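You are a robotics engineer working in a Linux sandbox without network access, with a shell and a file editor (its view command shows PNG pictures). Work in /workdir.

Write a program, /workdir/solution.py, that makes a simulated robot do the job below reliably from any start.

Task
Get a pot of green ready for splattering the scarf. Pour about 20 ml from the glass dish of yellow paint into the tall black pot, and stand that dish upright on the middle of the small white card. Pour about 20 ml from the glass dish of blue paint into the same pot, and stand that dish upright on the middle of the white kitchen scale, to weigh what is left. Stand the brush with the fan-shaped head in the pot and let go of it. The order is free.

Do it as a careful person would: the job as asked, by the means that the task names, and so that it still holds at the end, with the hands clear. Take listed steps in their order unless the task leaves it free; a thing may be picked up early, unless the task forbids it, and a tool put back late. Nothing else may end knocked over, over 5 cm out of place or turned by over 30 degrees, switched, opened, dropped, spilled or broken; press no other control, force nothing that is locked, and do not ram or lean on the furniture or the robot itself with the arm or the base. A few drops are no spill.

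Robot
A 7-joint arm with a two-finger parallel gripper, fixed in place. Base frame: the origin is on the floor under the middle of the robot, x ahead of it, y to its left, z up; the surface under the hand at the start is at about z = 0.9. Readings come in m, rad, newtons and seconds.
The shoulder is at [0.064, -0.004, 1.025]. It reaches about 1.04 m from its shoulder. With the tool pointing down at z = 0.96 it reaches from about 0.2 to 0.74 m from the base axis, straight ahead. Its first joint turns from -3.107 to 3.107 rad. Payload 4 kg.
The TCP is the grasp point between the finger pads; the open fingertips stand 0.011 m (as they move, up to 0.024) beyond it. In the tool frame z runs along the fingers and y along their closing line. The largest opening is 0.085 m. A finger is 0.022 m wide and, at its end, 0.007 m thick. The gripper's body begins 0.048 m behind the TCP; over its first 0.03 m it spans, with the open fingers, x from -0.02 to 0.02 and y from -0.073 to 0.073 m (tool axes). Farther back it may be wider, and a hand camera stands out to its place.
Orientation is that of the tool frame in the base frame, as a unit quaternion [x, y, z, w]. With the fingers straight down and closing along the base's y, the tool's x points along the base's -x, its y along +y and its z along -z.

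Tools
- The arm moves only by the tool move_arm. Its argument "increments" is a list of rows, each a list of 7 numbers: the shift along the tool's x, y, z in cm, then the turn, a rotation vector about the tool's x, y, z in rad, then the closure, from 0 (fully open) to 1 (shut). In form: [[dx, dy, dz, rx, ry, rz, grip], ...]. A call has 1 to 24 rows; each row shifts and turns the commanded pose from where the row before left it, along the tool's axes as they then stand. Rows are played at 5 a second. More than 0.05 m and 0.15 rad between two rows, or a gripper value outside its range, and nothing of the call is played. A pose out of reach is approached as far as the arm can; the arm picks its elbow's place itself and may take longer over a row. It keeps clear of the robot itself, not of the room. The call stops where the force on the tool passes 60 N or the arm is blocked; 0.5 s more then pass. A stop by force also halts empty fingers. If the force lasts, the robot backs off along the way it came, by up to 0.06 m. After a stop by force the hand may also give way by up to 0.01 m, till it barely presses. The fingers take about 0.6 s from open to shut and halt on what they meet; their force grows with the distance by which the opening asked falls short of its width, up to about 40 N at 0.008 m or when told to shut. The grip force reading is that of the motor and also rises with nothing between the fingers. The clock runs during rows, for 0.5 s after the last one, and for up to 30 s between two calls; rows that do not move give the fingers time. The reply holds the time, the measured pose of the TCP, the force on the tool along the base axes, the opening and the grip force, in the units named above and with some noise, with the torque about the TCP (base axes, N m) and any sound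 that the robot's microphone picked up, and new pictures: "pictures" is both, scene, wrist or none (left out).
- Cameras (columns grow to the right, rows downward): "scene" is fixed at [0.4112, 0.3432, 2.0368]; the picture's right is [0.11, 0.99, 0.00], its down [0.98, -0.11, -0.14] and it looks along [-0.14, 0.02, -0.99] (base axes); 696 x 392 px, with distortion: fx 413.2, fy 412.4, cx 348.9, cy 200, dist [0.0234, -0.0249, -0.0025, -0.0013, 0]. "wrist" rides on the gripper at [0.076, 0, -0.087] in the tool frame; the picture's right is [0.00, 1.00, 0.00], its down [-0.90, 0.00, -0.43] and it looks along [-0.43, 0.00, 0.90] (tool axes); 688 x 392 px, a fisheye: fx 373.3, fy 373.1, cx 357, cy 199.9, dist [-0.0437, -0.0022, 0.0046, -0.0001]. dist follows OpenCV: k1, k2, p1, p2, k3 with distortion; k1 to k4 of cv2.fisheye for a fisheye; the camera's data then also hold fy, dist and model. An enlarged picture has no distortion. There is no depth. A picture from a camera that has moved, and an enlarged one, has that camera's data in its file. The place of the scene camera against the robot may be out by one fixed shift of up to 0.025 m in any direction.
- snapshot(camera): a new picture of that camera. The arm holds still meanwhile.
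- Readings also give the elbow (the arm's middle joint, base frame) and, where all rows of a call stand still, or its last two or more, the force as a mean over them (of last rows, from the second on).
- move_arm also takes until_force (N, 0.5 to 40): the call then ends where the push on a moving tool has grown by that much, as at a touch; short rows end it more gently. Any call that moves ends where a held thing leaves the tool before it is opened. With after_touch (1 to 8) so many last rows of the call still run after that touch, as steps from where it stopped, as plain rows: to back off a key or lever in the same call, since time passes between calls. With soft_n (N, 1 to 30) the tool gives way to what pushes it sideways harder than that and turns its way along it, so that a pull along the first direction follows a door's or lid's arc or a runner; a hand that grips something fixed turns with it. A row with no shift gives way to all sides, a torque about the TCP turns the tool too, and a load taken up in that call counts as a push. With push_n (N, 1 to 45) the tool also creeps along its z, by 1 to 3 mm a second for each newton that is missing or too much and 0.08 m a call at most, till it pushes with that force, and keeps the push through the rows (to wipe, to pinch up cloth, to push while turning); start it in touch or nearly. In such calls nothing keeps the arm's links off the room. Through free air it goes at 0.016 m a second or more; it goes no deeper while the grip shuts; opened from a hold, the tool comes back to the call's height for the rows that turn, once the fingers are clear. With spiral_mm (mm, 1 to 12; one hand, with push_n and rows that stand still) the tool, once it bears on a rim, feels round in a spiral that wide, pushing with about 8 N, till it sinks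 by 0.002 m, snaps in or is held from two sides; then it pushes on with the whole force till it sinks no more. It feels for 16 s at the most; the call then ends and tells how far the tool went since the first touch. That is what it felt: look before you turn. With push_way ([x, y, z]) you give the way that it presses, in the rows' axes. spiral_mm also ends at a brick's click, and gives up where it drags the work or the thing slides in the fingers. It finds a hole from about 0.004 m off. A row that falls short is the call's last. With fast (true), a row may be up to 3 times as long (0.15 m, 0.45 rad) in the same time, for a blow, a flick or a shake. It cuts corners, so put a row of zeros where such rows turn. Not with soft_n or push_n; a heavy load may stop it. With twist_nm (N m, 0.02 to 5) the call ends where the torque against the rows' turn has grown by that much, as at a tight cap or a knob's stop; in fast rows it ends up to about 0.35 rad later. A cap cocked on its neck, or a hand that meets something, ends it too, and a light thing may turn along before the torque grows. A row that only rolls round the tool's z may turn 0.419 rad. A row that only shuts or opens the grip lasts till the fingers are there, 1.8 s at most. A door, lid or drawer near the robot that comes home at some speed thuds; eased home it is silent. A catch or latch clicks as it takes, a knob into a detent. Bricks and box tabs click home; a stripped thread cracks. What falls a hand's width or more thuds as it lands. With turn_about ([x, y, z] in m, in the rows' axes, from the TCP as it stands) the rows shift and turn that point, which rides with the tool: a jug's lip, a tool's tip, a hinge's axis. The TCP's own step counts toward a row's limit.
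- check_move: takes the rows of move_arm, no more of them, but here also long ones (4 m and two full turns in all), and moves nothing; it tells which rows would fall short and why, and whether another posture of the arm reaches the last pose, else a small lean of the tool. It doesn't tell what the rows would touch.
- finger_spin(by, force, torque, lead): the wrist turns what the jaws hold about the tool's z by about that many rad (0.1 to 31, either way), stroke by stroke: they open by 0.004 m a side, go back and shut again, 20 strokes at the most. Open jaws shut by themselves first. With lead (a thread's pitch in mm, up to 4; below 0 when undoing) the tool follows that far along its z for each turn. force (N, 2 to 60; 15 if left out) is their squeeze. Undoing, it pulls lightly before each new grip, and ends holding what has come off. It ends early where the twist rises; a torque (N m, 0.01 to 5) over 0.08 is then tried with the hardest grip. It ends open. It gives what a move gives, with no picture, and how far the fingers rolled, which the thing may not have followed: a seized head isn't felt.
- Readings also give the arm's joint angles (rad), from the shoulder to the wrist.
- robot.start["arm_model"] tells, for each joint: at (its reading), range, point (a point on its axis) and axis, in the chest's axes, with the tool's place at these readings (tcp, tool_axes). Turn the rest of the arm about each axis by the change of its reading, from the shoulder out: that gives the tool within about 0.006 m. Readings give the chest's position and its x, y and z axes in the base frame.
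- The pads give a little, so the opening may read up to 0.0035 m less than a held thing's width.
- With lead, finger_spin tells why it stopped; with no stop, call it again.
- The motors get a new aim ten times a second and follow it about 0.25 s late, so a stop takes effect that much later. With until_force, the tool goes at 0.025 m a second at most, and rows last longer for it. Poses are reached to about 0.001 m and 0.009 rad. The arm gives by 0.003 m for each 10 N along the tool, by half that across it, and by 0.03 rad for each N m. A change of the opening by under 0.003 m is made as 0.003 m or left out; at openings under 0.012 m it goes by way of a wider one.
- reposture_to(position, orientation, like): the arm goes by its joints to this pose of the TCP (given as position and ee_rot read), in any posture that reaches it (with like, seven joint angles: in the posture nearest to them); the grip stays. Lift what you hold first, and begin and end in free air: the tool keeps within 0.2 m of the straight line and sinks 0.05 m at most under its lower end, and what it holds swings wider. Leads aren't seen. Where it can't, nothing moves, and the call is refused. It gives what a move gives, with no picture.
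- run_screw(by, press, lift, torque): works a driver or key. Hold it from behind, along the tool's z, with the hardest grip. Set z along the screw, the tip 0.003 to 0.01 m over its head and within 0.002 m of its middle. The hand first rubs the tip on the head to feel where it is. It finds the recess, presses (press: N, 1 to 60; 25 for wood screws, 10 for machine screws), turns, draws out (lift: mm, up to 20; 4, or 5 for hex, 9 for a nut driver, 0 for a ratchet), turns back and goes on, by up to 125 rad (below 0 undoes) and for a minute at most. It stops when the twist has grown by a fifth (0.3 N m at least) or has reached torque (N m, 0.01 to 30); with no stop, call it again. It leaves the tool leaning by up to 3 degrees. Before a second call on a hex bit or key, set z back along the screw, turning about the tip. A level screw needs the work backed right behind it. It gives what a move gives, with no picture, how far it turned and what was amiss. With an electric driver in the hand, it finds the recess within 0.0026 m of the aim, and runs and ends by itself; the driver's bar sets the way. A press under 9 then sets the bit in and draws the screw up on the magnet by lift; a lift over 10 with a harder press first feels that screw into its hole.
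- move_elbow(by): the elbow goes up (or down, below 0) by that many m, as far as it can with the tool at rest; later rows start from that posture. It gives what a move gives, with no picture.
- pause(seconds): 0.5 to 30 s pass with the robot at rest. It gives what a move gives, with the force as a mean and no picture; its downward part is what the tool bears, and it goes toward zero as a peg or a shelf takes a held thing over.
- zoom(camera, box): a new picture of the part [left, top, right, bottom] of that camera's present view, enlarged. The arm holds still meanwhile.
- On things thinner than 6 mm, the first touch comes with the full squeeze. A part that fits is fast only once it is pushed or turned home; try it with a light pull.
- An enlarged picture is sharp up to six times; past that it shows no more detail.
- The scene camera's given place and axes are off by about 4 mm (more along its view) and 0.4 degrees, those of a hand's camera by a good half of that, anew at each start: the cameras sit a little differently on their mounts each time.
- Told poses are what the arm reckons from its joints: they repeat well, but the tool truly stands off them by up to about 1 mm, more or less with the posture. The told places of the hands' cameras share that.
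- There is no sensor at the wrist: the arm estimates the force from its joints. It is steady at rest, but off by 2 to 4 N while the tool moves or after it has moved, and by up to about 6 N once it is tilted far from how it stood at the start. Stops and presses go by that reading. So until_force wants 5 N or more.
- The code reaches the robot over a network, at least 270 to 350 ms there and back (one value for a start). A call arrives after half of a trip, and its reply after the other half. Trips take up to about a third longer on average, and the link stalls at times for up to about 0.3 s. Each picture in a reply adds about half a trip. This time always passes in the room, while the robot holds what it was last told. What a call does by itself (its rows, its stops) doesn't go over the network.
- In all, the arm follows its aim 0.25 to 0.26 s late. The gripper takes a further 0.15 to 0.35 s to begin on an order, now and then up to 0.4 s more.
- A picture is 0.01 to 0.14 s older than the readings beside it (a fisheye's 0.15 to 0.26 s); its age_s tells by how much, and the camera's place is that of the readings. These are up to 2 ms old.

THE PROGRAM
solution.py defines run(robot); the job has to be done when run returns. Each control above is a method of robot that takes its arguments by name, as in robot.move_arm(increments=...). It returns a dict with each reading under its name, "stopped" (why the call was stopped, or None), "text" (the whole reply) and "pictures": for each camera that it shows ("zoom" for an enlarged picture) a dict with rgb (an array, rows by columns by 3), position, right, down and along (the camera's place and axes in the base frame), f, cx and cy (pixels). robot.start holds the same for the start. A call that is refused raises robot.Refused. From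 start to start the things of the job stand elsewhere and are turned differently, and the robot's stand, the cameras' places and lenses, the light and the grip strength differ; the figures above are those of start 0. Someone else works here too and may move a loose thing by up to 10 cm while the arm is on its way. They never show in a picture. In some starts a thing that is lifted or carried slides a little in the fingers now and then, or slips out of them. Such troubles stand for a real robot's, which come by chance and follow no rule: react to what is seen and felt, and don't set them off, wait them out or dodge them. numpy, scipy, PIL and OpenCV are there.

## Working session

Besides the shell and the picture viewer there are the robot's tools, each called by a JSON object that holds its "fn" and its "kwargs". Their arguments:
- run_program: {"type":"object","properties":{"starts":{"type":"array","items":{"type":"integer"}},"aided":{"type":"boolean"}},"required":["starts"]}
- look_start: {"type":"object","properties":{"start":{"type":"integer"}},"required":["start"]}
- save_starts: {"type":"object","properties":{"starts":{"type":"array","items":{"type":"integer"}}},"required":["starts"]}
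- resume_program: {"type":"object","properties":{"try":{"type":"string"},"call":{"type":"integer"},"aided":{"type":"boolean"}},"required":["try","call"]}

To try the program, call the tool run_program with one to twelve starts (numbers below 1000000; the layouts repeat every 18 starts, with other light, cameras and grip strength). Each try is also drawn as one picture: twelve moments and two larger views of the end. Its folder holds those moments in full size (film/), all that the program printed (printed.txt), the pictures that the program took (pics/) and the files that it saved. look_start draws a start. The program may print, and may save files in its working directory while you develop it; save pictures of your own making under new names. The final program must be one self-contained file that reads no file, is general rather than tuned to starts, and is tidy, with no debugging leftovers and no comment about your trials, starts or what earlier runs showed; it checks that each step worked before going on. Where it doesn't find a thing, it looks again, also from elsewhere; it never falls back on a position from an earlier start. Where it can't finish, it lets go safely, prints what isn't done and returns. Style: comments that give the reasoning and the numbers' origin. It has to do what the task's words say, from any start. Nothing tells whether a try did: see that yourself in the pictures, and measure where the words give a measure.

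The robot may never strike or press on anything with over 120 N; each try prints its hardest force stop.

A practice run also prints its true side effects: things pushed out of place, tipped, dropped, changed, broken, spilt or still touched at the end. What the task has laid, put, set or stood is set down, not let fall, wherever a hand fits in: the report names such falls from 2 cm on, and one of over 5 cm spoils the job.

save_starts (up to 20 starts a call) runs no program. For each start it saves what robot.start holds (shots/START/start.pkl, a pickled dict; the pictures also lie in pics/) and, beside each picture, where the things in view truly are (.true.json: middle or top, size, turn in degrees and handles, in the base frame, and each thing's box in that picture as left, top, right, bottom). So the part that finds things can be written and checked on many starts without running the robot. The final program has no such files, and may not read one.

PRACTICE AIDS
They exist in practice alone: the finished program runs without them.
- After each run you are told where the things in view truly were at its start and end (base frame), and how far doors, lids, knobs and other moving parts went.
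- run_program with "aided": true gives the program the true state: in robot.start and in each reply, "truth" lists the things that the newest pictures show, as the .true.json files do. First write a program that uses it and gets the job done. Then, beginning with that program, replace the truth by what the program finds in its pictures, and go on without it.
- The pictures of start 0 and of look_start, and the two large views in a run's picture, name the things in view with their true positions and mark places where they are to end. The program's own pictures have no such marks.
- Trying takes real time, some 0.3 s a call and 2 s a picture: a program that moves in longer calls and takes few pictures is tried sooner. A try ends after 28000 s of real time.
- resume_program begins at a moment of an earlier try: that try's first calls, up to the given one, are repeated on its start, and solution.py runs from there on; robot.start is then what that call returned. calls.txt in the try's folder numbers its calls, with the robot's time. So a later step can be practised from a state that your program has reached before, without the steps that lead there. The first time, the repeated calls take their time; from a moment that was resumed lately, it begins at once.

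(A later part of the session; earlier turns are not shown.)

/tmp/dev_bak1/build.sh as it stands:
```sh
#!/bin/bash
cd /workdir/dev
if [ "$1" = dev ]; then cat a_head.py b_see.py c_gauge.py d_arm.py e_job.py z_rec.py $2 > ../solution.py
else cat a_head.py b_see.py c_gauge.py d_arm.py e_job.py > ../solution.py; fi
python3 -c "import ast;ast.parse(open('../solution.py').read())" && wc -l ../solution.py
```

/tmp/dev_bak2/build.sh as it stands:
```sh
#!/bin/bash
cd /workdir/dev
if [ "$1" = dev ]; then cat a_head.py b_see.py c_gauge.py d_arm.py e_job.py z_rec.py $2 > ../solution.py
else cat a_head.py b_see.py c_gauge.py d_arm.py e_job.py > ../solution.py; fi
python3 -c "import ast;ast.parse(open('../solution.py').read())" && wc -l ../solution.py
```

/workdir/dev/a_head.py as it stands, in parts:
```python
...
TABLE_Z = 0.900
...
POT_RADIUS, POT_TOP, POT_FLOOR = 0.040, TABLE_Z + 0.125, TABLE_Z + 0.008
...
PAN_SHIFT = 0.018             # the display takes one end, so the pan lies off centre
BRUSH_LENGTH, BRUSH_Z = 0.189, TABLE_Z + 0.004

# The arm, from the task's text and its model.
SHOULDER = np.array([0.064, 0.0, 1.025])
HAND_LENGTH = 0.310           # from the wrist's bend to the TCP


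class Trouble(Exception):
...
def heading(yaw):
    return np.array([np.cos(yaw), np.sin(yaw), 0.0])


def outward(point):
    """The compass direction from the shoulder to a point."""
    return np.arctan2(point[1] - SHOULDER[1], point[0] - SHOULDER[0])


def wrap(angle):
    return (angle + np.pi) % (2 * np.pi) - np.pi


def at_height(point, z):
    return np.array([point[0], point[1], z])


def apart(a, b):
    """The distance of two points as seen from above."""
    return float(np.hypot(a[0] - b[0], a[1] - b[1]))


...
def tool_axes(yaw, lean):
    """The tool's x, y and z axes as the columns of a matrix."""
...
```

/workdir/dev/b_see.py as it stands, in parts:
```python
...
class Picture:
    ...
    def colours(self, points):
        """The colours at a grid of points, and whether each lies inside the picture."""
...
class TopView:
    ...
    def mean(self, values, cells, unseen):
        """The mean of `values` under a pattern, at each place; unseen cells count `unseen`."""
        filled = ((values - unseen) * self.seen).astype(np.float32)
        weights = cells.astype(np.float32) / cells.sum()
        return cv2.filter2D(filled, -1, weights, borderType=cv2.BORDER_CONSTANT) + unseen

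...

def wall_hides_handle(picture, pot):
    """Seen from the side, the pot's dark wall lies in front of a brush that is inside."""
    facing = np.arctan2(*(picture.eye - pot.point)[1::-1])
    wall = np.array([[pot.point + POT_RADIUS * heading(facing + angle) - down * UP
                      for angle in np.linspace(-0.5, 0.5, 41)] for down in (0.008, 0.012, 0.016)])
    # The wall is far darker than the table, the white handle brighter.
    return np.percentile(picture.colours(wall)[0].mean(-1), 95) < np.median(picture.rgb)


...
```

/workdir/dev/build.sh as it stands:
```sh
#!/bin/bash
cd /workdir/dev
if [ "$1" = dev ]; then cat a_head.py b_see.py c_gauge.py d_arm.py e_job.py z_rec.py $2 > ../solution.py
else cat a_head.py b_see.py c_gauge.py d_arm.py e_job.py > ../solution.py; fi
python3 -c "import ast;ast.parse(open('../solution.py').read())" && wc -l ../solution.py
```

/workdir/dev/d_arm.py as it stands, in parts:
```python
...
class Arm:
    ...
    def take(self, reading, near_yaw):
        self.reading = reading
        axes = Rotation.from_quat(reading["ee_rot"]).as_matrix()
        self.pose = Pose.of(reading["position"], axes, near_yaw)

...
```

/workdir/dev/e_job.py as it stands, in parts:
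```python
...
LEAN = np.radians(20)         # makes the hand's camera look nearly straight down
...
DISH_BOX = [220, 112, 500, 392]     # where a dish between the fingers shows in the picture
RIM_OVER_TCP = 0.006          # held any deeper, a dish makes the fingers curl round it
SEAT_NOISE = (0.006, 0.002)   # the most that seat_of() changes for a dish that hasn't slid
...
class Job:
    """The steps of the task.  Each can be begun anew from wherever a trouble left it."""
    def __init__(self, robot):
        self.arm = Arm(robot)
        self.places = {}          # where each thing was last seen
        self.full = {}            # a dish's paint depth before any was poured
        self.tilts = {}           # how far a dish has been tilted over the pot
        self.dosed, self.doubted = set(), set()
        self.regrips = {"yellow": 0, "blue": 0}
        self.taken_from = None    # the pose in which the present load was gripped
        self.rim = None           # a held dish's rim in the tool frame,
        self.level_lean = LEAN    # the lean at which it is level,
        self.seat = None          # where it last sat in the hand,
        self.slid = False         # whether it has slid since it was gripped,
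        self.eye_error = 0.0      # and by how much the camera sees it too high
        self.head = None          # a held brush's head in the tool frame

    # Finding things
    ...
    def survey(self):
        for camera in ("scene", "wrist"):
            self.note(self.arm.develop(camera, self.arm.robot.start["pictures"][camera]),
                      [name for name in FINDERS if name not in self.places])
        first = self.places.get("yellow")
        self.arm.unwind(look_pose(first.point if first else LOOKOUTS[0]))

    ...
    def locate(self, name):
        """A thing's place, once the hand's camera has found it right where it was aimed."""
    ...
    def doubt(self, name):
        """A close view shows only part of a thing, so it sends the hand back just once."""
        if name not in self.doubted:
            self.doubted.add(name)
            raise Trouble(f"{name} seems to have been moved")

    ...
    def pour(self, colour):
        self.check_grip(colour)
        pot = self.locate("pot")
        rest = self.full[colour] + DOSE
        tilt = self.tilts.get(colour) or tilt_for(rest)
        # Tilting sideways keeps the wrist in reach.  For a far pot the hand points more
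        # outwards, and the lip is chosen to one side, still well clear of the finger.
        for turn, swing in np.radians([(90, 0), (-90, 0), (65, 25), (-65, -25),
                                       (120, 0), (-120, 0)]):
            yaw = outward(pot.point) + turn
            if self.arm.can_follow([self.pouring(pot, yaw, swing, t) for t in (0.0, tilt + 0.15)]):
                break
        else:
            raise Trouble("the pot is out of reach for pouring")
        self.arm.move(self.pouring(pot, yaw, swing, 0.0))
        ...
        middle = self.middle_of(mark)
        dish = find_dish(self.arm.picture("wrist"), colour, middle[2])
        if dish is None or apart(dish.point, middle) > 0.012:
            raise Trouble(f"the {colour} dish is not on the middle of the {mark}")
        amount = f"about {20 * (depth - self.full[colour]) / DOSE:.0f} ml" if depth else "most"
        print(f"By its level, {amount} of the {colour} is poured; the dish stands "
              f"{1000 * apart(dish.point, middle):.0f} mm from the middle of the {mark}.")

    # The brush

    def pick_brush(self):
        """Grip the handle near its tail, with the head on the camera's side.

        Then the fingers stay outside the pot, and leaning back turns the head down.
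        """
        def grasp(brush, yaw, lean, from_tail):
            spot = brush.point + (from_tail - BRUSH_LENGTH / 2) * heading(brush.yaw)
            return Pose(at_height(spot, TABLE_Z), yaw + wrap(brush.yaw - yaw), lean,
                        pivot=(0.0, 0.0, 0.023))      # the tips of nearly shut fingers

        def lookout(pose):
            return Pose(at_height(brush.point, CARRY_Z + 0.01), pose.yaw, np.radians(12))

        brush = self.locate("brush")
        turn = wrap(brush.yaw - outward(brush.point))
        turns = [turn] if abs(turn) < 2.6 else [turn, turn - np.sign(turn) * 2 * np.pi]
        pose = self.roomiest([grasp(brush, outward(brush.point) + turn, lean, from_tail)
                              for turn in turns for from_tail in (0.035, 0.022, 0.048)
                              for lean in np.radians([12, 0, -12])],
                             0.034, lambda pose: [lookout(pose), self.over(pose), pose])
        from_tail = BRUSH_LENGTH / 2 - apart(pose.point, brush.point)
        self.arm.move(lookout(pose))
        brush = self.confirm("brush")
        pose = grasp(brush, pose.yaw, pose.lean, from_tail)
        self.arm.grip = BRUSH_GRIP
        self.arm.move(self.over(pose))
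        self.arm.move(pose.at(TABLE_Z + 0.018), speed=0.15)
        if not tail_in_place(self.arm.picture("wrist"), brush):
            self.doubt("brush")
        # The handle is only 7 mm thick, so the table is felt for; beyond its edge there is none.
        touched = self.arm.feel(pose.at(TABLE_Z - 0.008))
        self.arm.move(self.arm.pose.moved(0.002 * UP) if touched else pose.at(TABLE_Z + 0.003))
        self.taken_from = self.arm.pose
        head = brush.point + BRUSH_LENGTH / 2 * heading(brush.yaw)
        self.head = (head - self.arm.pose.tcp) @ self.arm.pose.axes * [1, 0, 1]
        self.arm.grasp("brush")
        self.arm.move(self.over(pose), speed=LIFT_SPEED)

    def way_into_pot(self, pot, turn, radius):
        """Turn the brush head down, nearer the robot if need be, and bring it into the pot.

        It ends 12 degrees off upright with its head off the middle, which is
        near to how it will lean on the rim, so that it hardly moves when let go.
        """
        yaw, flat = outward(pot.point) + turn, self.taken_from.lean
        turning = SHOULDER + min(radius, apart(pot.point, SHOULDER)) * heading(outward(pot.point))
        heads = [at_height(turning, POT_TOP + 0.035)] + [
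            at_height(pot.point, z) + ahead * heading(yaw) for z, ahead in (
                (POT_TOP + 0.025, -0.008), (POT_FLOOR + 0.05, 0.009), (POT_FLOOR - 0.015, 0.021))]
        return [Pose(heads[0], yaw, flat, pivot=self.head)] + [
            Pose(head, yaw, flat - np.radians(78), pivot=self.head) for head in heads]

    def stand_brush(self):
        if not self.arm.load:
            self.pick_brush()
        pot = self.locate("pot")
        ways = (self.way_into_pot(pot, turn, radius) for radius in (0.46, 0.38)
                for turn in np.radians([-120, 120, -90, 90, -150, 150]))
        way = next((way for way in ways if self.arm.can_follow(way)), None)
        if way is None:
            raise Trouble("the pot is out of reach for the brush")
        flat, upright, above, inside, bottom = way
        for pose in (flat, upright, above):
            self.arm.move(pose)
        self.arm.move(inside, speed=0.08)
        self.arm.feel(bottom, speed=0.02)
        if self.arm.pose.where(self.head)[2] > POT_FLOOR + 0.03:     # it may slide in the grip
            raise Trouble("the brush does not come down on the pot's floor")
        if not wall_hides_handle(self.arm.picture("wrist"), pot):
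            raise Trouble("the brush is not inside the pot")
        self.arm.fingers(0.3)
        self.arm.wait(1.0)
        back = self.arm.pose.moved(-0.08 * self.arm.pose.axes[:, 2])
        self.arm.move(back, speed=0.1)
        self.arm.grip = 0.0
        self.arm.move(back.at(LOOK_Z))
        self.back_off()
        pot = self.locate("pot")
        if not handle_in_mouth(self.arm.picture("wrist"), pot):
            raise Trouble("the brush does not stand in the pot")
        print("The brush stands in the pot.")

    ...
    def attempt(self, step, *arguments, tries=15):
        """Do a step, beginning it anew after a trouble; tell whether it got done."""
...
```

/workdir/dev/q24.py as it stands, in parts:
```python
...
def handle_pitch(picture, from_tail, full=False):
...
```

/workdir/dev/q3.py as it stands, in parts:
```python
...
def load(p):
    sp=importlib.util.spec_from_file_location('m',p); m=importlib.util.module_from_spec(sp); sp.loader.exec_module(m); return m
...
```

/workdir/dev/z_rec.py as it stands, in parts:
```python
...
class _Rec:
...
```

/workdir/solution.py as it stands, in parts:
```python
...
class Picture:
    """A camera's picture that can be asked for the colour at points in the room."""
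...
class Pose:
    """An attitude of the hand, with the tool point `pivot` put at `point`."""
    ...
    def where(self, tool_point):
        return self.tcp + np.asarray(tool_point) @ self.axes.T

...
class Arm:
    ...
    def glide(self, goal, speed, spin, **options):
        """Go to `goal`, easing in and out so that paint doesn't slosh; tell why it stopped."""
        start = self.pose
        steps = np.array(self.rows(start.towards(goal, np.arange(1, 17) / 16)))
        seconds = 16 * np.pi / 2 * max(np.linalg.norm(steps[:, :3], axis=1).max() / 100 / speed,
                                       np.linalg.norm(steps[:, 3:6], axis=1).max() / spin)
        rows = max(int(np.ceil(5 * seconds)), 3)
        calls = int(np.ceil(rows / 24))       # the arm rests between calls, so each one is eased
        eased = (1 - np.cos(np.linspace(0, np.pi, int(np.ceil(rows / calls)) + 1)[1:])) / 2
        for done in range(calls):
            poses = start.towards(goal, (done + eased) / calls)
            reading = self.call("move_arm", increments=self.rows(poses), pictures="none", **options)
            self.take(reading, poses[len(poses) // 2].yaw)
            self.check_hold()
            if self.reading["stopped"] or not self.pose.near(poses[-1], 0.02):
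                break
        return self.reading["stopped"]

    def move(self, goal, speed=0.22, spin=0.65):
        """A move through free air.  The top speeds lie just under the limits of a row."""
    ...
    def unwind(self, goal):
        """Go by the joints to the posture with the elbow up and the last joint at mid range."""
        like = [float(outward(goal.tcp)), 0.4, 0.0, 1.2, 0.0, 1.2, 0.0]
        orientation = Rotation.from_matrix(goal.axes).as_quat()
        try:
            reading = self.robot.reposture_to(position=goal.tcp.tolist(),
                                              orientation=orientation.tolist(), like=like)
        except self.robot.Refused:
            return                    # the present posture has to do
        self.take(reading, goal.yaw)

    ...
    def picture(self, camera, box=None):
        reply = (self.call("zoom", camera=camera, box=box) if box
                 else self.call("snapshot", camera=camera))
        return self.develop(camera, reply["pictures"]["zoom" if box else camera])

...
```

```bash
cd /workdir/dev; python3 - <<'E'
import re
def sub(f,a,b):
    s=open(f).read(); assert s.count(a)==1,(f,a,s.count(a)); open(f,'w').write(s.replace(a,b))
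sub('a_head.py','''BRUSH_LENGTH, BRUSH_Z = 0.189, TABLE_Z + 0.004
''','''BRUSH_LENGTH, BRUSH_Z = 0.189, TABLE_Z + 0.004
HANDLE_WIDTHS = {0.050: 0.0067, 0.100: 0.0081, 0.130: 0.0071}     # by distance from the tail
''')
sub('a_head.py','''HAND_LENGTH = 0.310           # from the wrist's bend to the TCP
''','''HAND_LENGTH = 0.310           # from the wrist's bend to the TCP
TIPS = np.array([0.0, 0.0, 0.023])            # of nearly shut fingers, in the tool frame
''')
sub('b_see.py','''def wall_hides_handle(''','''def handle_pitch(picture, from_tail):
    """The lean at which a held brush is level.

    The brush turns in the camera's own plane, so only the handle's width tells:
    of all pitches, the one that puts both of its sides on edges in the picture.
    """
    along, across = np.arange(0.03, 0.09, 0.0005), np.linspace(-1.2, 1.2, 241)    # 100 to a width
    widths = np.interp(from_tail + along, *zip(*HANDLE_WIDTHS.items()))
    sideways = np.outer(widths, across)[..., None] * picture.axes[:, 1]

    def fit(pitch):
        middle = picture.tcp + (TIPS + np.outer(along, tool_axes(0.0, pitch)[0])) @ picture.axes.T
        rgb, inside = picture.colours(middle[:, None] + sideways)
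        steps = np.abs(ndimage.gaussian_filter1d(rgb, 1.5, axis=1, order=1)).sum(-1)
        edges = np.tanh(steps[inside.all(1)] / 10)    # a dark ground must not outweigh the rest
        pairs = ndimage.uniform_filter1d(edges[:, :-100] * edges[:, 100:], 15, axis=0)
        return pairs.max(1).mean() if len(pairs) else 0.0

    return max(np.radians(np.arange(-25, 56)), key=fit)


def wall_hides_handle(''')
sub('e_job.py','''RIM_OVER_TCP = 0.006 ''','''HANDLE_BOX = [297, 0, 417, 160]     # and where a held brush's handle does
RIM_OVER_TCP = 0.006 ''')
sub('e_job.py','''        self.rim = None           # a held dish's rim in the tool frame,
        self.level_lean = LEAN    # the lean at which it is level,
''','''        self.level_lean = LEAN    # the lean at which it is level
        self.rim = None           # a held dish's rim in the tool frame,
''')
sub('e_job.py','''        self.head = None          # a held brush's head in the tool frame
''','''        self.from_tail = None     # where a held brush is gripped,
        self.pitch_error = 0.0    # and by how much the camera misreads its pitch
''')
sub('e_job.py','''    # The brush

''','''    # The brush

    def head(self):
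        """A held brush's head in the tool frame."""
        return TIPS + (BRUSH_LENGTH - self.from_tail) * tool_axes(0.0, self.level_lean)[0]

    def droop(self):
        """By how much a held brush has turned in the fingers, head down."""
        pitch = handle_pitch(self.arm.picture("wrist", HANDLE_BOX), self.from_tail)
        return pitch - self.pitch_error - self.level_lean

''')
sub('e_job.py','''            return Pose(at_height(spot, TABLE_Z), yaw + wrap(brush.yaw - yaw), lean,
                        pivot=(0.0, 0.0, 0.023))      # the tips of nearly shut fingers
''','''            return Pose(at_height(spot, TABLE_Z), yaw + wrap(brush.yaw - yaw), lean, pivot=TIPS)
''')
sub('e_job.py','''        from_tail = BRUSH_LENGTH / 2 - apart(pose.point, brush.point)
''','''        self.from_tail = BRUSH_LENGTH / 2 - apart(pose.point, brush.point)
''')
sub('e_job.py','''pose = grasp(brush, pose.yaw, pose.lean, from_tail)''','''pose = grasp(brush, pose.yaw, pose.lean, self.from_tail)''')
sub('e_job.py','''        head = brush.point + BRUSH_LENGTH / 2 * heading(brush.yaw)
        self.head = (head - self.arm.pose.tcp) @ self.arm.pose.axes * [1, 0, 1]
        self.arm.grasp("brush")
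''','''        self.arm.grasp("brush")
        # The brush still lies level, which tells the camera's error on its mount.
        self.level_lean, self.pitch_error = self.arm.pose.lean, 0.0
        self.pitch_error = self.droop()
''')
sub('e_job.py','''        near to how it will lean on the rim, so that it hardly moves when let go.
        """
        yaw, flat = outward(pot.point) + turn, self.taken_from.lean
''','''        near to how it will lean on the rim, so that it hardly moves when let go.
        The head enters on that side too, which leaves it 4 cm to swing in.
        """
        yaw, flat = outward(pot.point) + turn, self.level_lean
''')
sub('e_job.py','''(POT_TOP + 0.025, -0.008)''','''(POT_TOP + 0.025, 0.009)''')
sub('e_job.py','''pivot=self.head)] + [
            Pose(head, yaw, flat - np.radians(78), pivot=self.head) for''','''pivot=self.head())] + [
            Pose(head, yaw, flat - np.radians(78), pivot=self.head()) for''')
sub('e_job.py','''        pot = self.locate("pot")
        ways = (''','''        pot = self.locate("pot")
        droop = self.droop()
        if abs(droop) > np.radians(5):        # less may be the reading's own error
            self.level_lean += droop
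        ways = (''')
sub('e_job.py','''        for pose in (flat, upright, above):
            self.arm.move(pose)
        self.arm.move(inside, speed=0.08)
''','''        self.arm.move(flat)
        self.arm.move(upright)
        # It may turn on the way, or be turned by the rim.  The pale room is a poor ground
        # to read that against, so the hand goes back to where it looks down.
        for pose, speed in ((above, 0.22), (inside, 0.08)):
            self.arm.move(pose, speed=speed)
            if self.droop() > np.radians(10):
                self.doubt("the held brush")
''')
s=open('e_job.py').read(); s=s.replace('where(self.head)','where(self.head())'); open('e_job.py','w').write(s)
E
grep -n "self.head\b" e_job.py; ./build.sh; awk 'length>100' ../solution.py; python3 - <<'E'
import numpy as np
exec(open('/workdir/solution.py').read())
print(tool_axes(0,0.2)[0], np.cos(.2),np.sin(.2))
E
```

```text
393:        return [Pose(heads[0], yaw, flat, pivot=self.head())] + [
394:            Pose(head, yaw, flat - np.radians(78), pivot=self.head()) for head in heads]
418:        if self.arm.pose.where(self.head())[2] > POT_FLOOR + 0.03:     # it may slide in the grip
439:        lowest = pose.where(self.head())[2] if load == "brush" else pose.tcp[2] - 0.03
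1233 ../solution.py
[0.98006658 0.         0.19866933] 0.9800665778412416 0.19866933079506122
```

```bash
cd /workdir; cat > dev/z_x9.py <<'E'

_droop = Job.droop
def _d(self):
    d = _droop(self)
    T = [t for t in self.arm.robot.log[-1]['rep'].get('truth') or [] if t['name'] == 'fan brush']
    true = np.nan
    if T:
        c = (np.array(T[0]['centre']) - self.arm.pose.tcp) @ self.arm.pose.axes - TIPS
        true = np.degrees(np.arctan2(c[2], c[0]))
    print('  %s lean %.0f level %.0f droop %.1f true pitch %.1f' % (traceback.extract_stack()[-2].name, np.degrees(self.arm.pose.lean), np.degrees(self.level_lean), np.degrees(d), true))
    return d
Job.droop = _d
_pick = Job.pick_brush
def _p(self):
    _pick(self)
    if int(self.arm.robot.start['position'][0] * 1e4) % 2:      # pretend it has turned unnoticed
        self.level_lean -= np.radians(15); print('  pretend')
Job.pick_brush = _p
def run(robot):
    r = _Rec(robot)
    try:
        job = Job(r); job.survey(); job.attempt(job.stand_brush, tries=5)
    finally: pickle.dump(r.log, open('log.pkl', 'wb'))
E
dev/build.sh dev z_x9.py
```

```text
1292 ../solution.py
```

{"fn": "run_program", "kwargs": {"starts": [312,313,314,315,316,317,318,319,320,321,323,326], "aided": true}}

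```text
start 312: the program ran to its end; ended at 93 s after 42 calls; force stops 0; side effects: none; picture: runs/045_start312/film.png
truly, at the start (base frame, m): yellow paint dish middle [0.451, -0.135, 0.918], turned -173.0 degrees; brush pot middle [0.449, 0.061, 0.962], turned 100.0 degrees; blank gift card middle [0.483, -0.428, 0.9], turned 72.0 degrees; blue paint dish middle [0.485, 0.212, 0.918], turned -44.0 degrees; kitchen scale pan top [0.448, 0.37, 0.918], turned -90.0 degrees; fan brush middle [0.336, -0.076, 0.904], turned 94.0 degrees
truly, at the end (base frame, m): yellow paint dish middle [0.451, -0.135, 0.918], turned -173.0 degrees; brush pot middle [0.449, 0.061, 0.962], turned 100.0 degrees; blank gift card middle [0.483, -0.428, 0.9], turned 72.0 degrees; blue paint dish middle [0.485, 0.212, 0.918], turned -44.0 degrees; kitchen scale pan top [0.448, 0.37, 0.918], turned -90.0 degrees; fan brush middle [0.456, 0.081, 0.997], turned -108.0 degrees; kitchen scale tare button middle [0.344, 0.315, 0.919], slid to -0.0 (shut 0.0, open 0.002); kitchen scale middle [0.43, 0.37, 0.909], turned -90.0 degrees
truly, parts that move: kitchen scale tare button slides from 0 (shut) to 2 (open) mm: -0 at the start, -0 to -0 on the way, -0 at the end
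  pick_brush lean 12 level 12 droop 3.0 true pitch 12.5
  pretend
  stand_brush lean 20 level -3 droop 14.0 true pitch 12.8
  stand_brush lean -67 level 11 droop 3.0 true pitch 14.6
  stand_brush lean -67 level 11 droop 4.0 true pitch 14.2
The brush stands in the pot.

start 313: the program ran to its end; ended at 158 s after 73 calls; force stops 0; side effects: none; picture: runs/045_start313/film.png
truly, at the start (base frame, m): yellow paint dish middle [0.536, 0.249, 0.918], turned 124.0 degrees; brush pot middle [0.375, 0.34, 0.962], turned -165.0 degrees; blank gift card middle [0.635, -0.062, 0.9], turned 68.0 degrees; blue paint dish middle [0.302, 0.452, 0.918], turned -123.0 degrees; kitchen scale pan top [0.161, 0.543, 0.918], turned -45.0 degrees; fan brush middle [0.277, 0.254, 0.904], turned -38.0 degrees
truly, at the end (base frame, m): yellow paint dish middle [0.536, 0.249, 0.918], turned 124.0 degrees; brush pot middle [0.375, 0.34, 0.962], turned -165.0 degrees; blank gift card middle [0.635, -0.062, 0.9], turned 68.0 degrees; blue paint dish middle [0.302, 0.452, 0.918], turned -123.0 degrees; kitchen scale pan top [0.161, 0.543, 0.918], turned -45.0 degrees; fan brush middle [0.37, 0.357, 0.995], turned -71.0 degrees; kitchen scale tare button middle [0.126, 0.431, 0.919], slid to -0.0 (shut 0.0, open 0.002); kitchen scale middle [0.148, 0.53, 0.909], turned -45.0 degrees
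truly, parts that move: kitchen scale tare button slides from 0 (shut) to 2 (open) mm: -0 at the start, -0 to -0 on the way, -0 at the end
Trouble: brush seems to have been moved.
  pick_brush lean 12 level 12 droop 2.3 true pitch 11.9
Trouble: the brush has slipped out of the fingers.
  pick_brush lean 12 level 12 droop 3.1 true pitch 12.8
  stand_brush lean 20 level 12 droop -1.0 true pitch 13.0
  stand_brush lean -66 level 12 droop 1.0 true pitch 12.2
  stand_brush lean -66 level 12 droop 0.0 true pitch 11.8
The brush stands in the pot.

start 314: the program ran to its end; ended at 94 s after 42 calls; force stops 0; side effects: none; picture: runs/045_start314/film.png
truly, at the start (base frame, m): yellow paint dish middle [0.489, 0.338, 0.918], turned 137.0 degrees; brush pot middle [0.339, 0.432, 0.962], turned 122.0 degrees; blank gift card middle [0.645, -0.04, 0.9], turned -95.0 degrees; blue paint dish middle [0.25, 0.488, 0.918], turned -132.0 degrees; kitchen scale pan top [0.126, 0.578, 0.918], turned -45.0 degrees; fan brush middle [0.443, 0.158, 0.904], turned 118.0 degrees
truly, at the end (base frame, m): yellow paint dish middle [0.489, 0.338, 0.918], turned 137.0 degrees; brush pot middle [0.339, 0.432, 0.962], turned 122.0 degrees; blank gift card middle [0.645, -0.04, 0.9], turned -95.0 degrees; blue paint dish middle [0.25, 0.488, 0.918], turned -132.0 degrees; kitchen scale pan top [0.126, 0.578, 0.918], turned -45.0 degrees; fan brush middle [0.33, 0.449, 0.995], turned -61.0 degrees; kitchen scale tare button middle [0.091, 0.466, 0.919], slid to -0.0 (shut 0.0, open 0.002); kitchen scale middle [0.113, 0.566, 0.909], turned -45.0 degrees
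truly, parts that move: kitchen scale tare button slides from 0 (shut) to 2 (open) mm: -0 at the start, -0 to -0 on the way, -0 at the end
  pick_brush lean 12 level 12 droop -2.1 true pitch 12.4
  stand_brush lean 20 level 12 droop 0.0 true pitch 12.6
  stand_brush lean -66 level 12 droop 0.0 true pitch 13.0
  stand_brush lean -66 level 12 droop 1.0 true pitch 12.6
The brush stands in the pot.

start 315: the program ran to its end; ended at 90 s after 42 calls; force stops 0; side effects: none; picture: runs/045_start315/film.png
truly, at the start (base frame, m): yellow paint dish middle [0.546, 0.292, 0.918], turned 36.0 degrees; brush pot middle [0.435, 0.398, 0.962], turned 130.0 degrees; blank gift card middle [0.655, 0.106, 0.9], turned 63.0 degrees; blue paint dish middle [0.29, 0.467, 0.918], turned -129.0 degrees; kitchen scale pan top [0.161, 0.543, 0.918], turned -45.0 degrees; fan brush middle [0.282, 0.253, 0.904], turned 131.0 degrees; kitchen scale tare button middle [0.126, 0.431, 0.919], slid to -0.0 (shut 0.0, open 0.002); kitchen scale middle [0.148, 0.53, 0.909], turned -45.0 degrees
truly, at the end (base frame, m): yellow paint dish middle [0.546, 0.292, 0.918], turned 36.0 degrees; brush pot middle [0.435, 0.398, 0.962], turned 130.0 degrees; blank gift card middle [0.655, 0.106, 0.9], turned 63.0 degrees; blue paint dish middle [0.29, 0.467, 0.918], turned -129.0 degrees; kitchen scale pan top [0.161, 0.543, 0.918], turned -45.0 degrees; fan brush middle [0.43, 0.417, 0.995], turned -71.0 degrees; kitchen scale tare button middle [0.126, 0.431, 0.919], slid to -0.0 (shut 0.0, open 0.002); kitchen scale middle [0.148, 0.53, 0.909], turned -45.0 degrees
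truly, parts that move: kitchen scale tare button slides from 0 (shut) to 2 (open) mm: -0 at the start, -0 to -0 on the way, -0 at the end
  pick_brush lean 12 level 12 droop 0.2 true pitch 12.0
  stand_brush lean 20 level 12 droop 1.0 true pitch 11.8
  stand_brush lean -66 level 12 droop 2.0 true pitch 12.5
  stand_brush lean -66 level 12 droop 0.0 true pitch 12.7
The brush stands in the pot.

start 316: the program ran to its end; ended at 97 s after 43 calls; force stops 0; side effects: none; picture: runs/045_start316/film.png
truly, at the start (base frame, m): yellow paint dish middle [0.472, 0.249, 0.918], turned -154.0 degrees; brush pot middle [0.361, 0.338, 0.962], turned 142.0 degrees; blank gift card middle [0.501, 0.103, 0.9], turned -151.0 degrees; blue paint dish middle [0.206, 0.429, 0.918], turned -122.0 degrees; kitchen scale pan top [0.091, 0.543, 0.918], turned -45.0 degrees; fan brush middle [0.313, 0.227, 0.904], turned -36.0 degrees; kitchen scale tare button middle [0.056, 0.431, 0.919], slid to -0.0 (shut 0.0, open 0.002); kitchen scale middle [0.078, 0.53, 0.909], turned -45.0 degrees
truly, at the end (base frame, m): yellow paint dish middle [0.472, 0.249, 0.918], turned -154.0 degrees; brush pot middle [0.361, 0.338, 0.962], turned 142.0 degrees; blank gift card middle [0.501, 0.103, 0.9], turned -151.0 degrees; blue paint dish middle [0.206, 0.429, 0.918], turned -122.0 degrees; kitchen scale pan top [0.091, 0.543, 0.918], turned -45.0 degrees; fan brush middle [0.353, 0.356, 0.996], turned -70.0 degrees; kitchen scale tare button middle [0.056, 0.431, 0.919], slid to -0.0 (shut 0.0, open 0.002); kitchen scale middle [0.078, 0.53, 0.909], turned -45.0 degrees
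truly, parts that move: kitchen scale tare button slides from 0 (shut) to 2 (open) mm: -0 at the start, -0 to -0 on the way, -0 at the end
  pick_brush lean 12 level 12 droop 2.0 true pitch 11.9
  pretend
  stand_brush lean 20 level -3 droop 14.0 true pitch 12.0
  stand_brush lean -67 level 11 droop 1.0 true pitch 12.6
  stand_brush lean -67 level 11 droop 3.0 true pitch 12.9
The brush stands in the pot.

start 317: the program ran to its end; ended at 95 s after 42 calls; force stops 0; side effects: none; picture: runs/045_start317/film.png
truly, at the start (base frame, m): yellow paint dish middle [0.532, 0.251, 0.918], turned 141.0 degrees; brush pot middle [0.419, 0.38, 0.962], turned 172.0 degrees; blank gift card middle [0.568, 0.012, 0.9], turned -14.0 degrees; blue paint dish middle [0.276, 0.448, 0.918], turned -67.0 degrees; kitchen scale pan top [0.126, 0.578, 0.918], turned -45.0 degrees; fan brush middle [0.329, 0.219, 0.904], turned 128.0 degrees; kitchen scale tare button middle [0.091, 0.466, 0.919], slid to -0.0 (shut 0.0, open 0.002)
truly, at the end (base frame, m): yellow paint dish middle [0.532, 0.251, 0.918], turned 141.0 degrees; brush pot middle [0.419, 0.38, 0.962], turned 171.0 degrees; blank gift card middle [0.568, 0.012, 0.9], turned -14.0 degrees; blue paint dish middle [0.276, 0.448, 0.918], turned -67.0 degrees; kitchen scale pan top [0.126, 0.578, 0.918], turned -45.0 degrees; fan brush middle [0.414, 0.397, 0.994], turned -73.0 degrees; kitchen scale tare button middle [0.091, 0.466, 0.919], slid to -0.0 (shut 0.0, open 0.002); kitchen scale middle [0.113, 0.566, 0.909], turned -45.0 degrees
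truly, parts that move: kitchen scale tare button slides from 0 (shut) to 2 (open) mm: -0 at the start, -0 to -0 on the way, -0 at the end
  pick_brush lean 12 level 12 droop 3.2 true pitch 11.9
  stand_brush lean 20 level 12 droop 0.0 true pitch 12.4
  stand_brush lean -66 level 12 droop -6.0 true pitch 12.4
  stand_brush lean -66 level 12 droop 0.0 true pitch 12.8
The brush stands in the pot.

start 318: the program ran to its end; ended at 107 s after 44 calls; force stops 0; side effects: none; picture: runs/045_start318/film.png
truly, at the start (base frame, m): yellow paint dish middle [0.621, -0.104, 0.918], turned -4.0 degrees; brush pot middle [0.549, -0.01, 0.962], turned -86.0 degrees; blank gift card middle [0.586, -0.432, 0.9], turned -19.0 degrees; blue paint dish middle [0.56, 0.133, 0.918], turned -174.0 degrees; kitchen scale pan top [0.548, 0.32, 0.918], turned -90.0 degrees; fan brush middle [0.463, -0.154, 0.904], turned 158.0 degrees; kitchen scale tare button middle [0.444, 0.265, 0.919], slid to -0.0 (shut 0.0, open 0.002)
truly, at the end (base frame, m): yellow paint dish middle [0.621, -0.104, 0.918], turned -4.0 degrees; brush pot middle [0.549, -0.01, 0.962], turned -86.0 degrees; blank gift card middle [0.586, -0.432, 0.9], turned -19.0 degrees; blue paint dish middle [0.56, 0.133, 0.918], turned -174.0 degrees; kitchen scale pan top [0.548, 0.32, 0.918], turned -90.0 degrees; fan brush middle [0.561, 0.007, 0.997], turned -123.0 degrees; kitchen scale tare button middle [0.444, 0.265, 0.919], slid to -0.0 (shut 0.0, open 0.002); kitchen scale middle [0.53, 0.32, 0.909], turned -90.0 degrees
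truly, parts that move: kitchen scale tare button slides from 0 (shut) to 2 (open) mm: -0 at the start, -0 to -0 on the way, -0 at the end
  pick_brush lean 0 level 0 droop -2.0 true pitch -2.2
  pretend
  stand_brush lean 20 level -15 droop 12.0 true pitch -2.7
  stand_brush lean -81 level -3 droop -20.0 true pitch -3.6
  stand_brush lean -81 level -3 droop 5.0 true pitch -2.8
The brush stands in the pot.

start 319: the program ran to its end; ended at 98 s after 44 calls; force stops 0; side effects: none; picture: runs/045_start319/film.png
truly, at the start (base frame, m): yellow paint dish middle [0.542, 0.364, 0.918], turned -128.0 degrees; brush pot middle [0.427, 0.44, 0.962], turned -119.0 degrees; blank gift card middle [0.749, 0.091, 0.9], turned 32.0 degrees; blue paint dish middle [0.354, 0.528, 0.918], turned 116.0 degrees; kitchen scale pan top [0.161, 0.614, 0.918], turned -45.0 degrees; fan brush middle [0.364, 0.257, 0.904], turned 167.0 degrees; kitchen scale tare button middle [0.127, 0.501, 0.919], slid to -0.0 (shut 0.0, open 0.002); kitchen scale middle [0.148, 0.601, 0.909], turned -45.0 degrees
truly, at the end (base frame, m): yellow paint dish middle [0.542, 0.364, 0.918], turned -128.0 degrees; brush pot middle [0.427, 0.44, 0.962], turned -119.0 degrees; blank gift card middle [0.749, 0.091, 0.9], turned 32.0 degrees; blue paint dish middle [0.354, 0.528, 0.918], turned 116.0 degrees; kitchen scale pan top [0.161, 0.614, 0.918], turned -45.0 degrees; fan brush middle [0.421, 0.457, 0.994], turned -65.0 degrees; kitchen scale tare button middle [0.127, 0.501, 0.919], slid to -0.0 (shut 0.0, open 0.002); kitchen scale middle [0.148, 0.601, 0.909], turned -45.0 degrees
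truly, parts that move: kitchen scale tare button slides from 0 (shut) to 2 (open) mm: -0 at the start, -0 to -0 on the way, -0 at the end
  pick_brush lean 12 level 12 droop 2.1 true pitch 12.0
  pretend
  stand_brush lean 20 level -3 droop 16.0 true pitch 11.6
  stand_brush lean -65 level 13 droop 1.0 true pitch 12.9
  stand_brush lean -65 level 13 droop 0.0 true pitch 12.1
The brush stands in the pot.

start 320: the program ran to its end; ended at 103 s after 44 calls; force stops 0; side effects: none; picture: runs/045_start320/film.png
truly, at the start (base frame, m): yellow paint dish middle [0.554, 0.316, 0.918], turned 179.0 degrees; brush pot middle [0.471, 0.41, 0.962], turned -14.0 degrees; blank gift card middle [0.661, 0.205, 0.9], turned 157.0 degrees; blue paint dish middle [0.288, 0.483, 0.918], turned 53.0 degrees; kitchen scale pan top [0.161, 0.614, 0.918], turned -45.0 degrees; fan brush middle [0.478, 0.141, 0.904], turned 163.0 degrees
truly, at the end (base frame, m): yellow paint dish middle [0.554, 0.316, 0.918], turned 179.0 degrees; brush pot middle [0.471, 0.41, 0.962], turned -14.0 degrees; blank gift card middle [0.661, 0.205, 0.9], turned 157.0 degrees; blue paint dish middle [0.288, 0.483, 0.918], turned 53.0 degrees; kitchen scale pan top [0.161, 0.614, 0.918], turned -45.0 degrees; fan brush middle [0.473, 0.429, 0.995], turned -75.0 degrees; kitchen scale tare button middle [0.126, 0.501, 0.919], slid to -0.0 (shut 0.0, open 0.002); kitchen scale middle [0.148, 0.601, 0.909], turned -45.0 degrees
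truly, parts that move: kitchen scale tare button slides from 0 (shut) to 2 (open) mm: -0 at the start, -0 to -0 on the way, -0 at the end
  pick_brush lean 12 level 12 droop -2.8 true pitch 11.6
  pretend
  stand_brush lean 20 level -3 droop 14.0 true pitch 10.7
  stand_brush lean -67 level 11 droop 1.0 true pitch 11.9
  stand_brush lean -67 level 11 droop 2.0 true pitch 11.3
The brush stands in the pot.

start 321: the program ran to its end; ended at 123 s after 60 calls; force stops 0; side effects: none; picture: runs/045_start321/film.png
truly, at the start (base frame, m): yellow paint dish middle [0.559, 0.228, 0.918], turned -56.0 degrees; brush pot middle [0.484, 0.343, 0.962], turned -67.0 degrees; blank gift card middle [0.656, 0.143, 0.9], turned -61.0 degrees; blue paint dish middle [0.307, 0.473, 0.918], turned -173.0 degrees; kitchen scale pan top [0.196, 0.578, 0.918], turned -45.0 degrees; fan brush middle [0.379, 0.267, 0.904], turned -21.0 degrees; kitchen scale tare button middle [0.162, 0.466, 0.919], slid to -0.0 (shut 0.0, open 0.002); kitchen scale middle [0.184, 0.566, 0.909], turned -45.0 degrees
truly, at the end (base frame, m): yellow paint dish middle [0.559, 0.228, 0.918], turned -56.0 degrees; brush pot middle [0.484, 0.343, 0.962], turned -67.0 degrees; blank gift card middle [0.656, 0.143, 0.9], turned -61.0 degrees; blue paint dish middle [0.307, 0.473, 0.918], turned -173.0 degrees; kitchen scale pan top [0.196, 0.578, 0.918], turned -45.0 degrees; fan brush middle [0.485, 0.363, 0.995], turned -81.0 degrees; kitchen scale tare button middle [0.162, 0.466, 0.919], slid to -0.0 (shut 0.0, open 0.002); kitchen scale middle [0.184, 0.566, 0.909], turned -45.0 degrees
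truly, parts that move: kitchen scale tare button slides from 0 (shut) to 2 (open) mm: -0 at the start, -0 to -0 on the way, -0 at the end
  pick_brush lean 12 level 12 droop 1.1 true pitch 12.3
Trouble: the brush has slipped out of the fingers.
  pick_brush lean 12 level 12 droop 1.8 true pitch 12.5
  stand_brush lean 20 level 12 droop -1.0 true pitch 12.0
  stand_brush lean -66 level 12 droop 1.0 true pitch 14.4
  stand_brush lean -66 level 12 droop 2.0 true pitch 14.7
The brush stands in the pot.

start 323: the program ran to its end; ended at 101 s after 45 calls; force stops 0; side effects: none; picture: runs/045_start323/film.png
truly, at the start (base frame, m): yellow paint dish middle [0.511, 0.288, 0.918], turned 52.0 degrees; brush pot middle [0.4, 0.413, 0.962], turned -61.0 degrees; blank gift card middle [0.597, 0.097, 0.9], turned -126.0 degrees; blue paint dish middle [0.294, 0.535, 0.918], turned -170.0 degrees; kitchen scale pan top [0.126, 0.578, 0.918], turned -45.0 degrees; fan brush middle [0.268, 0.308, 0.904], turned -74.0 degrees; kitchen scale tare button middle [0.091, 0.466, 0.919], slid to -0.0 (shut 0.0, open 0.002); kitchen scale middle [0.113, 0.566, 0.909], turned -45.0 degrees
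truly, at the end (base frame, m): yellow paint dish middle [0.511, 0.288, 0.918], turned 52.0 degrees; brush pot middle [0.4, 0.413, 0.962], turned -61.0 degrees; blank gift card middle [0.597, 0.097, 0.9], turned -126.0 degrees; blue paint dish middle [0.294, 0.535, 0.918], turned -170.0 degrees; kitchen scale pan top [0.126, 0.578, 0.918], turned -45.0 degrees; fan brush middle [0.392, 0.431, 0.995], turned -67.0 degrees; kitchen scale tare button middle [0.091, 0.466, 0.919], slid to -0.0 (shut 0.0, open 0.002); kitchen scale middle [0.113, 0.566, 0.909], turned -45.0 degrees
truly, parts that move: kitchen scale tare button slides from 0 (shut) to 2 (open) mm: -0 at the start, -0 to -0 on the way, -0 at the end
  pick_brush lean 12 level 12 droop 0.9 true pitch 12.0
  pretend
  stand_brush lean 20 level -3 droop 15.0 true pitch 13.1
  stand_brush lean -66 level 12 droop 1.0 true pitch 13.4
  stand_brush lean -66 level 12 droop 1.0 true pitch 13.8
The brush stands in the pot.

start 326: the program ran to its end; ended at 98 s after 44 calls; force stops 0; side effects: none; picture: runs/045_start326/film.png
truly, at the start (base frame, m): yellow paint dish middle [0.472, 0.32, 0.918], turned -87.0 degrees; brush pot middle [0.365, 0.386, 0.962], turned 132.0 degrees; blank gift card middle [0.487, 0.067, 0.9], turned -63.0 degrees; blue paint dish middle [0.301, 0.503, 0.918], turned 158.0 degrees; kitchen scale pan top [0.126, 0.578, 0.918], turned -45.0 degrees; fan brush middle [0.3, 0.274, 0.904], turned -65.0 degrees; kitchen scale tare button middle [0.091, 0.466, 0.919], slid to -0.0 (shut 0.0, open 0.002)
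truly, at the end (base frame, m): yellow paint dish middle [0.472, 0.32, 0.918], turned -87.0 degrees; brush pot middle [0.365, 0.386, 0.962], turned 132.0 degrees; blank gift card middle [0.487, 0.067, 0.9], turned -63.0 degrees; blue paint dish middle [0.301, 0.503, 0.918], turned 158.0 degrees; kitchen scale pan top [0.126, 0.578, 0.918], turned -45.0 degrees; fan brush middle [0.36, 0.403, 0.994], turned -71.0 degrees; kitchen scale tare button middle [0.091, 0.466, 0.919], slid to -0.0 (shut 0.0, open 0.002); kitchen scale middle [0.113, 0.566, 0.909], turned -45.0 degrees
truly, parts that move: kitchen scale tare button slides from 0 (shut) to 2 (open) mm: -0 at the start, -0 to -0 on the way, -0 at the end
  pick_brush lean 12 level 12 droop 0.1 true pitch 12.3
  pretend
  stand_brush lean 20 level -3 droop 17.0 true pitch 13.6
  stand_brush lean -64 level 14 droop 6.0 true pitch 14.3
  stand_brush lean -64 level 14 droop 7.0 true pitch 14.7
The brush stands in the pot.
```

```bash
cd /workdir; cat > dev/z_x10.py <<'E'

def run(robot):
    r = _Rec(robot)
    r.start = dict(robot.start)
    r.start['pictures'] = {c: robot.snapshot(camera=c)['pictures'][c] for c in ('scene', 'wrist')}
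    job = Job(r)
    job.arm.side_error = 0.0
    job.arm.take(r.start, outward(r.start['position']) - 1.3)
    job.arm.load, job.arm.grip = 'brush', 1.0
    job.level_lean, job.from_tail, job.pitch_error = np.radians(-12), 0.048, 0.0
    job.attempt(job.stand_brush, tries=3)
E
cat dev/z_x9.py | sed '/^_pick/,$d' > dev/z_x10b.py; cat dev/z_x10.py >> dev/z_x10b.py; dev/build.sh dev z_x10b.py
```

```text
1292 ../solution.py
```

{"fn": "resume_program", "kwargs": {"try": "037_start502", "call": 117, "aided": true}}

```text
start 502: the program ran to its end; ended at 309 s after 30 calls; force stops 0; side effects: none; picture: runs/046_start502/film.png
truly, at the start (base frame, m): yellow paint dish middle [0.543, 0.309, 0.918], turned 15.0 degrees; brush pot middle [0.421, 0.445, 0.962], turned -53.0 degrees; blank gift card middle [0.586, 0.09, 0.9], turned -2.0 degrees; blue paint dish middle [0.346, 0.54, 0.918], turned 148.0 degrees; kitchen scale pan top [0.161, 0.614, 0.918], turned -45.0 degrees; fan brush middle [0.294, 0.369, 0.904], turned -61.0 degrees; kitchen scale tare button middle [0.126, 0.501, 0.919], slid to -0.0 (shut 0.0, open 0.002); kitchen scale middle [0.148, 0.601, 0.909], turned -45.0 degrees
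truly, at the end (base frame, m): yellow paint dish middle [0.588, 0.092, 0.919], turned -6.0 degrees; brush pot middle [0.421, 0.445, 0.962], turned -53.0 degrees; blank gift card middle [0.586, 0.09, 0.9], turned -2.0 degrees; blue paint dish middle [0.162, 0.616, 0.936], turned -137.0 degrees; kitchen scale pan top [0.161, 0.614, 0.918], turned -45.0 degrees; fan brush middle [0.414, 0.46, 0.994], turned -68.0 degrees; kitchen scale tare button middle [0.126, 0.501, 0.919], slid to -0.0 (shut 0.0, open 0.002); kitchen scale middle [0.148, 0.601, 0.909], turned -45.0 degrees
truly, parts that move: kitchen scale tare button slides from 0 (shut) to 2 (open) mm: -0 at the start, -0 to -0 on the way, -0 at the end
  stand_brush lean 20 level -12 droop 16.0 true pitch 2.4
  stand_brush lean -74 level 4 droop -29.0 true pitch 3.5
  stand_brush lean -74 level 4 droop -2.0 true pitch 3.5
The brush stands in the pot.
```

```bash
cd /workdir; dev/build.sh; cat > dev/q25.py <<'E'
import sys,glob,pickle,numpy as np
sys.dont_write_bytecode=True
src=open('/workdir/solution.py').read().replace("return max(np.radians(np.arange(-25, 56)), key=fit)","return np.array([fit(p) for p in np.radians(np.arange(-25, 56))])")
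exec(src)
for f in sorted(glob.glob('/workdir/runs/04[45]*/log.pkl')):
    log=pickle.load(open(f,'rb')); rd=log[0]['rep']; out=[]
    for e in log:
        r=e['rep']
        if e['name'] in ('move_arm','pause','reposture_to'): rd=r
        A=Rotation.from_quat(rd['ee_rot']).as_matrix(); lean=np.degrees(np.arctan2(A[2,0],-A[2,2]))
        if e['name']=='zoom' and 0.002<rd['opening']<0.012:
            s=handle_pitch(Picture(r['pictures']['zoom'],rd,True),0.035); k=s.argmax()
            o=np.where(np.abs(np.arange(len(s))-k)>10,s,0)
            out.append('l%3.0f p%3d %.2f/%.2f(%3d)'%(lean,k-25,s[k],o.max(),o.argmax()-25))
    print(f.split('/')[-2][-3:],' | '.join(out))
E
python3 dev/q25.py
```

```text
1233 ../solution.py
300 l 20 p -2 0.99/0.48( 19) | l-78 p -3 0.74/0.67(-14) | l-78 p  0 0.75/0.66(-22)
301 l 20 p 12 0.99/0.52( 23) | l-66 p 10 0.77/0.50(-14) | l-66 p 11 0.91/0.49(-24)
302 l 20 p  8 0.99/0.67( 19) | l-66 p  8 0.80/0.61(-14) | l-66 p  8 0.92/0.49( 19)
303 l 20 p 13 0.99/0.63( 24) | l-66 p 14 0.94/0.51(  3) | l-66 p 16 0.90/0.47(-25)
304 l 20 p  9 0.98/0.41( 20) | l-66 p  8 0.68/0.45(-25) | l-66 p  9 0.77/0.35(-25)
305 l 20 p 18 0.81/0.74( 29) | l-66 p  8 0.67/0.63( 20) | l-66 p 20 0.68/0.59(  9)
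306 l 20 p -4 0.99/0.52( 44) | l-78 p -2 0.84/0.65(-16) | l-78 p  1 0.68/0.56(-10)
307 l 20 p 16 0.99/0.69( 27) | l-66 p 17 0.90/0.60(-22) | l-66 p 18 0.91/0.54(-25)
308 l 20 p-15 0.88/0.49( 22) | l-90 p-11 0.67/0.64(-25) | l-90 p-13 0.47/0.46( 44)
309 l 20 p 16 0.82/0.59( 27) | l-66 p-25 0.61/0.54( 20) | l-66 p 12 0.65/0.58(-25)
310 l 20 p 13 0.99/0.75( 24) | l-67 p 16 0.67/0.60(-20) | l-66 p 16 0.82/0.60(-25)
311 l 20 p 13 0.98/0.74( 24) | l-66 p 14 0.79/0.63(-17) | l-66 p 14 0.88/0.55(-23)
312 l 12 p 15 1.00/0.81( 26) | l 20 p 14 0.99/0.75( 25) | l-67 p 17 0.68/0.43( 28) | l-67 p 18 0.70/0.41( 29)
313 l 12 p 14 1.00/0.86( 25) | l 12 p 15 1.00/0.81( 26) | l 20 p 14 0.99/0.79( 25) | l-66 p 16 0.57/0.41(-25) | l-66 p 15 0.71/0.37( 26)
314 l 12 p 10 1.00/0.74( 22) | l 20 p 10 0.97/0.46( 21) | l-66 p 10 0.67/0.44( 22) | l-66 p 11 0.81/0.44( 22)
315 l 12 p 13 1.00/0.77( 24) | l 20 p 13 0.96/0.54( 24) | l-66 p 14 0.80/0.58(-18) | l-66 p 12 0.95/0.54( 23)
316 l 12 p 14 1.00/0.81( 25) | l 20 p 13 0.98/0.76( 24) | l-67 p 14 0.67/0.47( -1) | l-67 p 15 0.69/0.47( 26)
317 l 12 p 15 1.00/0.79( 26) | l 20 p 15 0.99/0.70( 26) | l-66 p  6 0.64/0.61(-13) | l-66 p 14 0.78/0.60( 25)
318 l  0 p -2 1.00/0.81(  9) | l 20 p -5 0.99/0.69(  6) | l-81 p-25 0.79/0.75(  0) | l-81 p -1 0.78/0.70(-25)
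319 l 12 p 15 1.00/0.74( 26) | l 20 p 15 0.97/0.56( 26) | l-65 p 16 0.90/0.49( -1) | l-65 p 16 0.98/0.49( 27)
320 l 12 p  9 1.00/0.74( 20) | l 20 p  8 0.97/0.74( 19) | l-67 p  9 0.84/0.57( -6) | l-67 p 10 0.86/0.62(-22)
321 l 12 p 14 1.00/0.80( 25) | l 12 p 14 1.00/0.81( 25) | l 20 p 14 0.99/0.62( 25) | l-66 p 15 0.75/0.68( -8) | l-66 p 15 0.83/0.60( 26)
323 l 12 p 13 1.00/0.84( 24) | l 20 p 13 0.96/0.78( 24) | l-66 p 14 0.84/0.56( -2) | l-66 p 14 0.91/0.65( 25)
326 l 12 p 17 0.93/0.85( 28) | l 20 p 23 0.81/0.74( 34) | l-64 p 13 0.60/0.53(-25) | l-64 p 21 0.57/0.44( 32)
```

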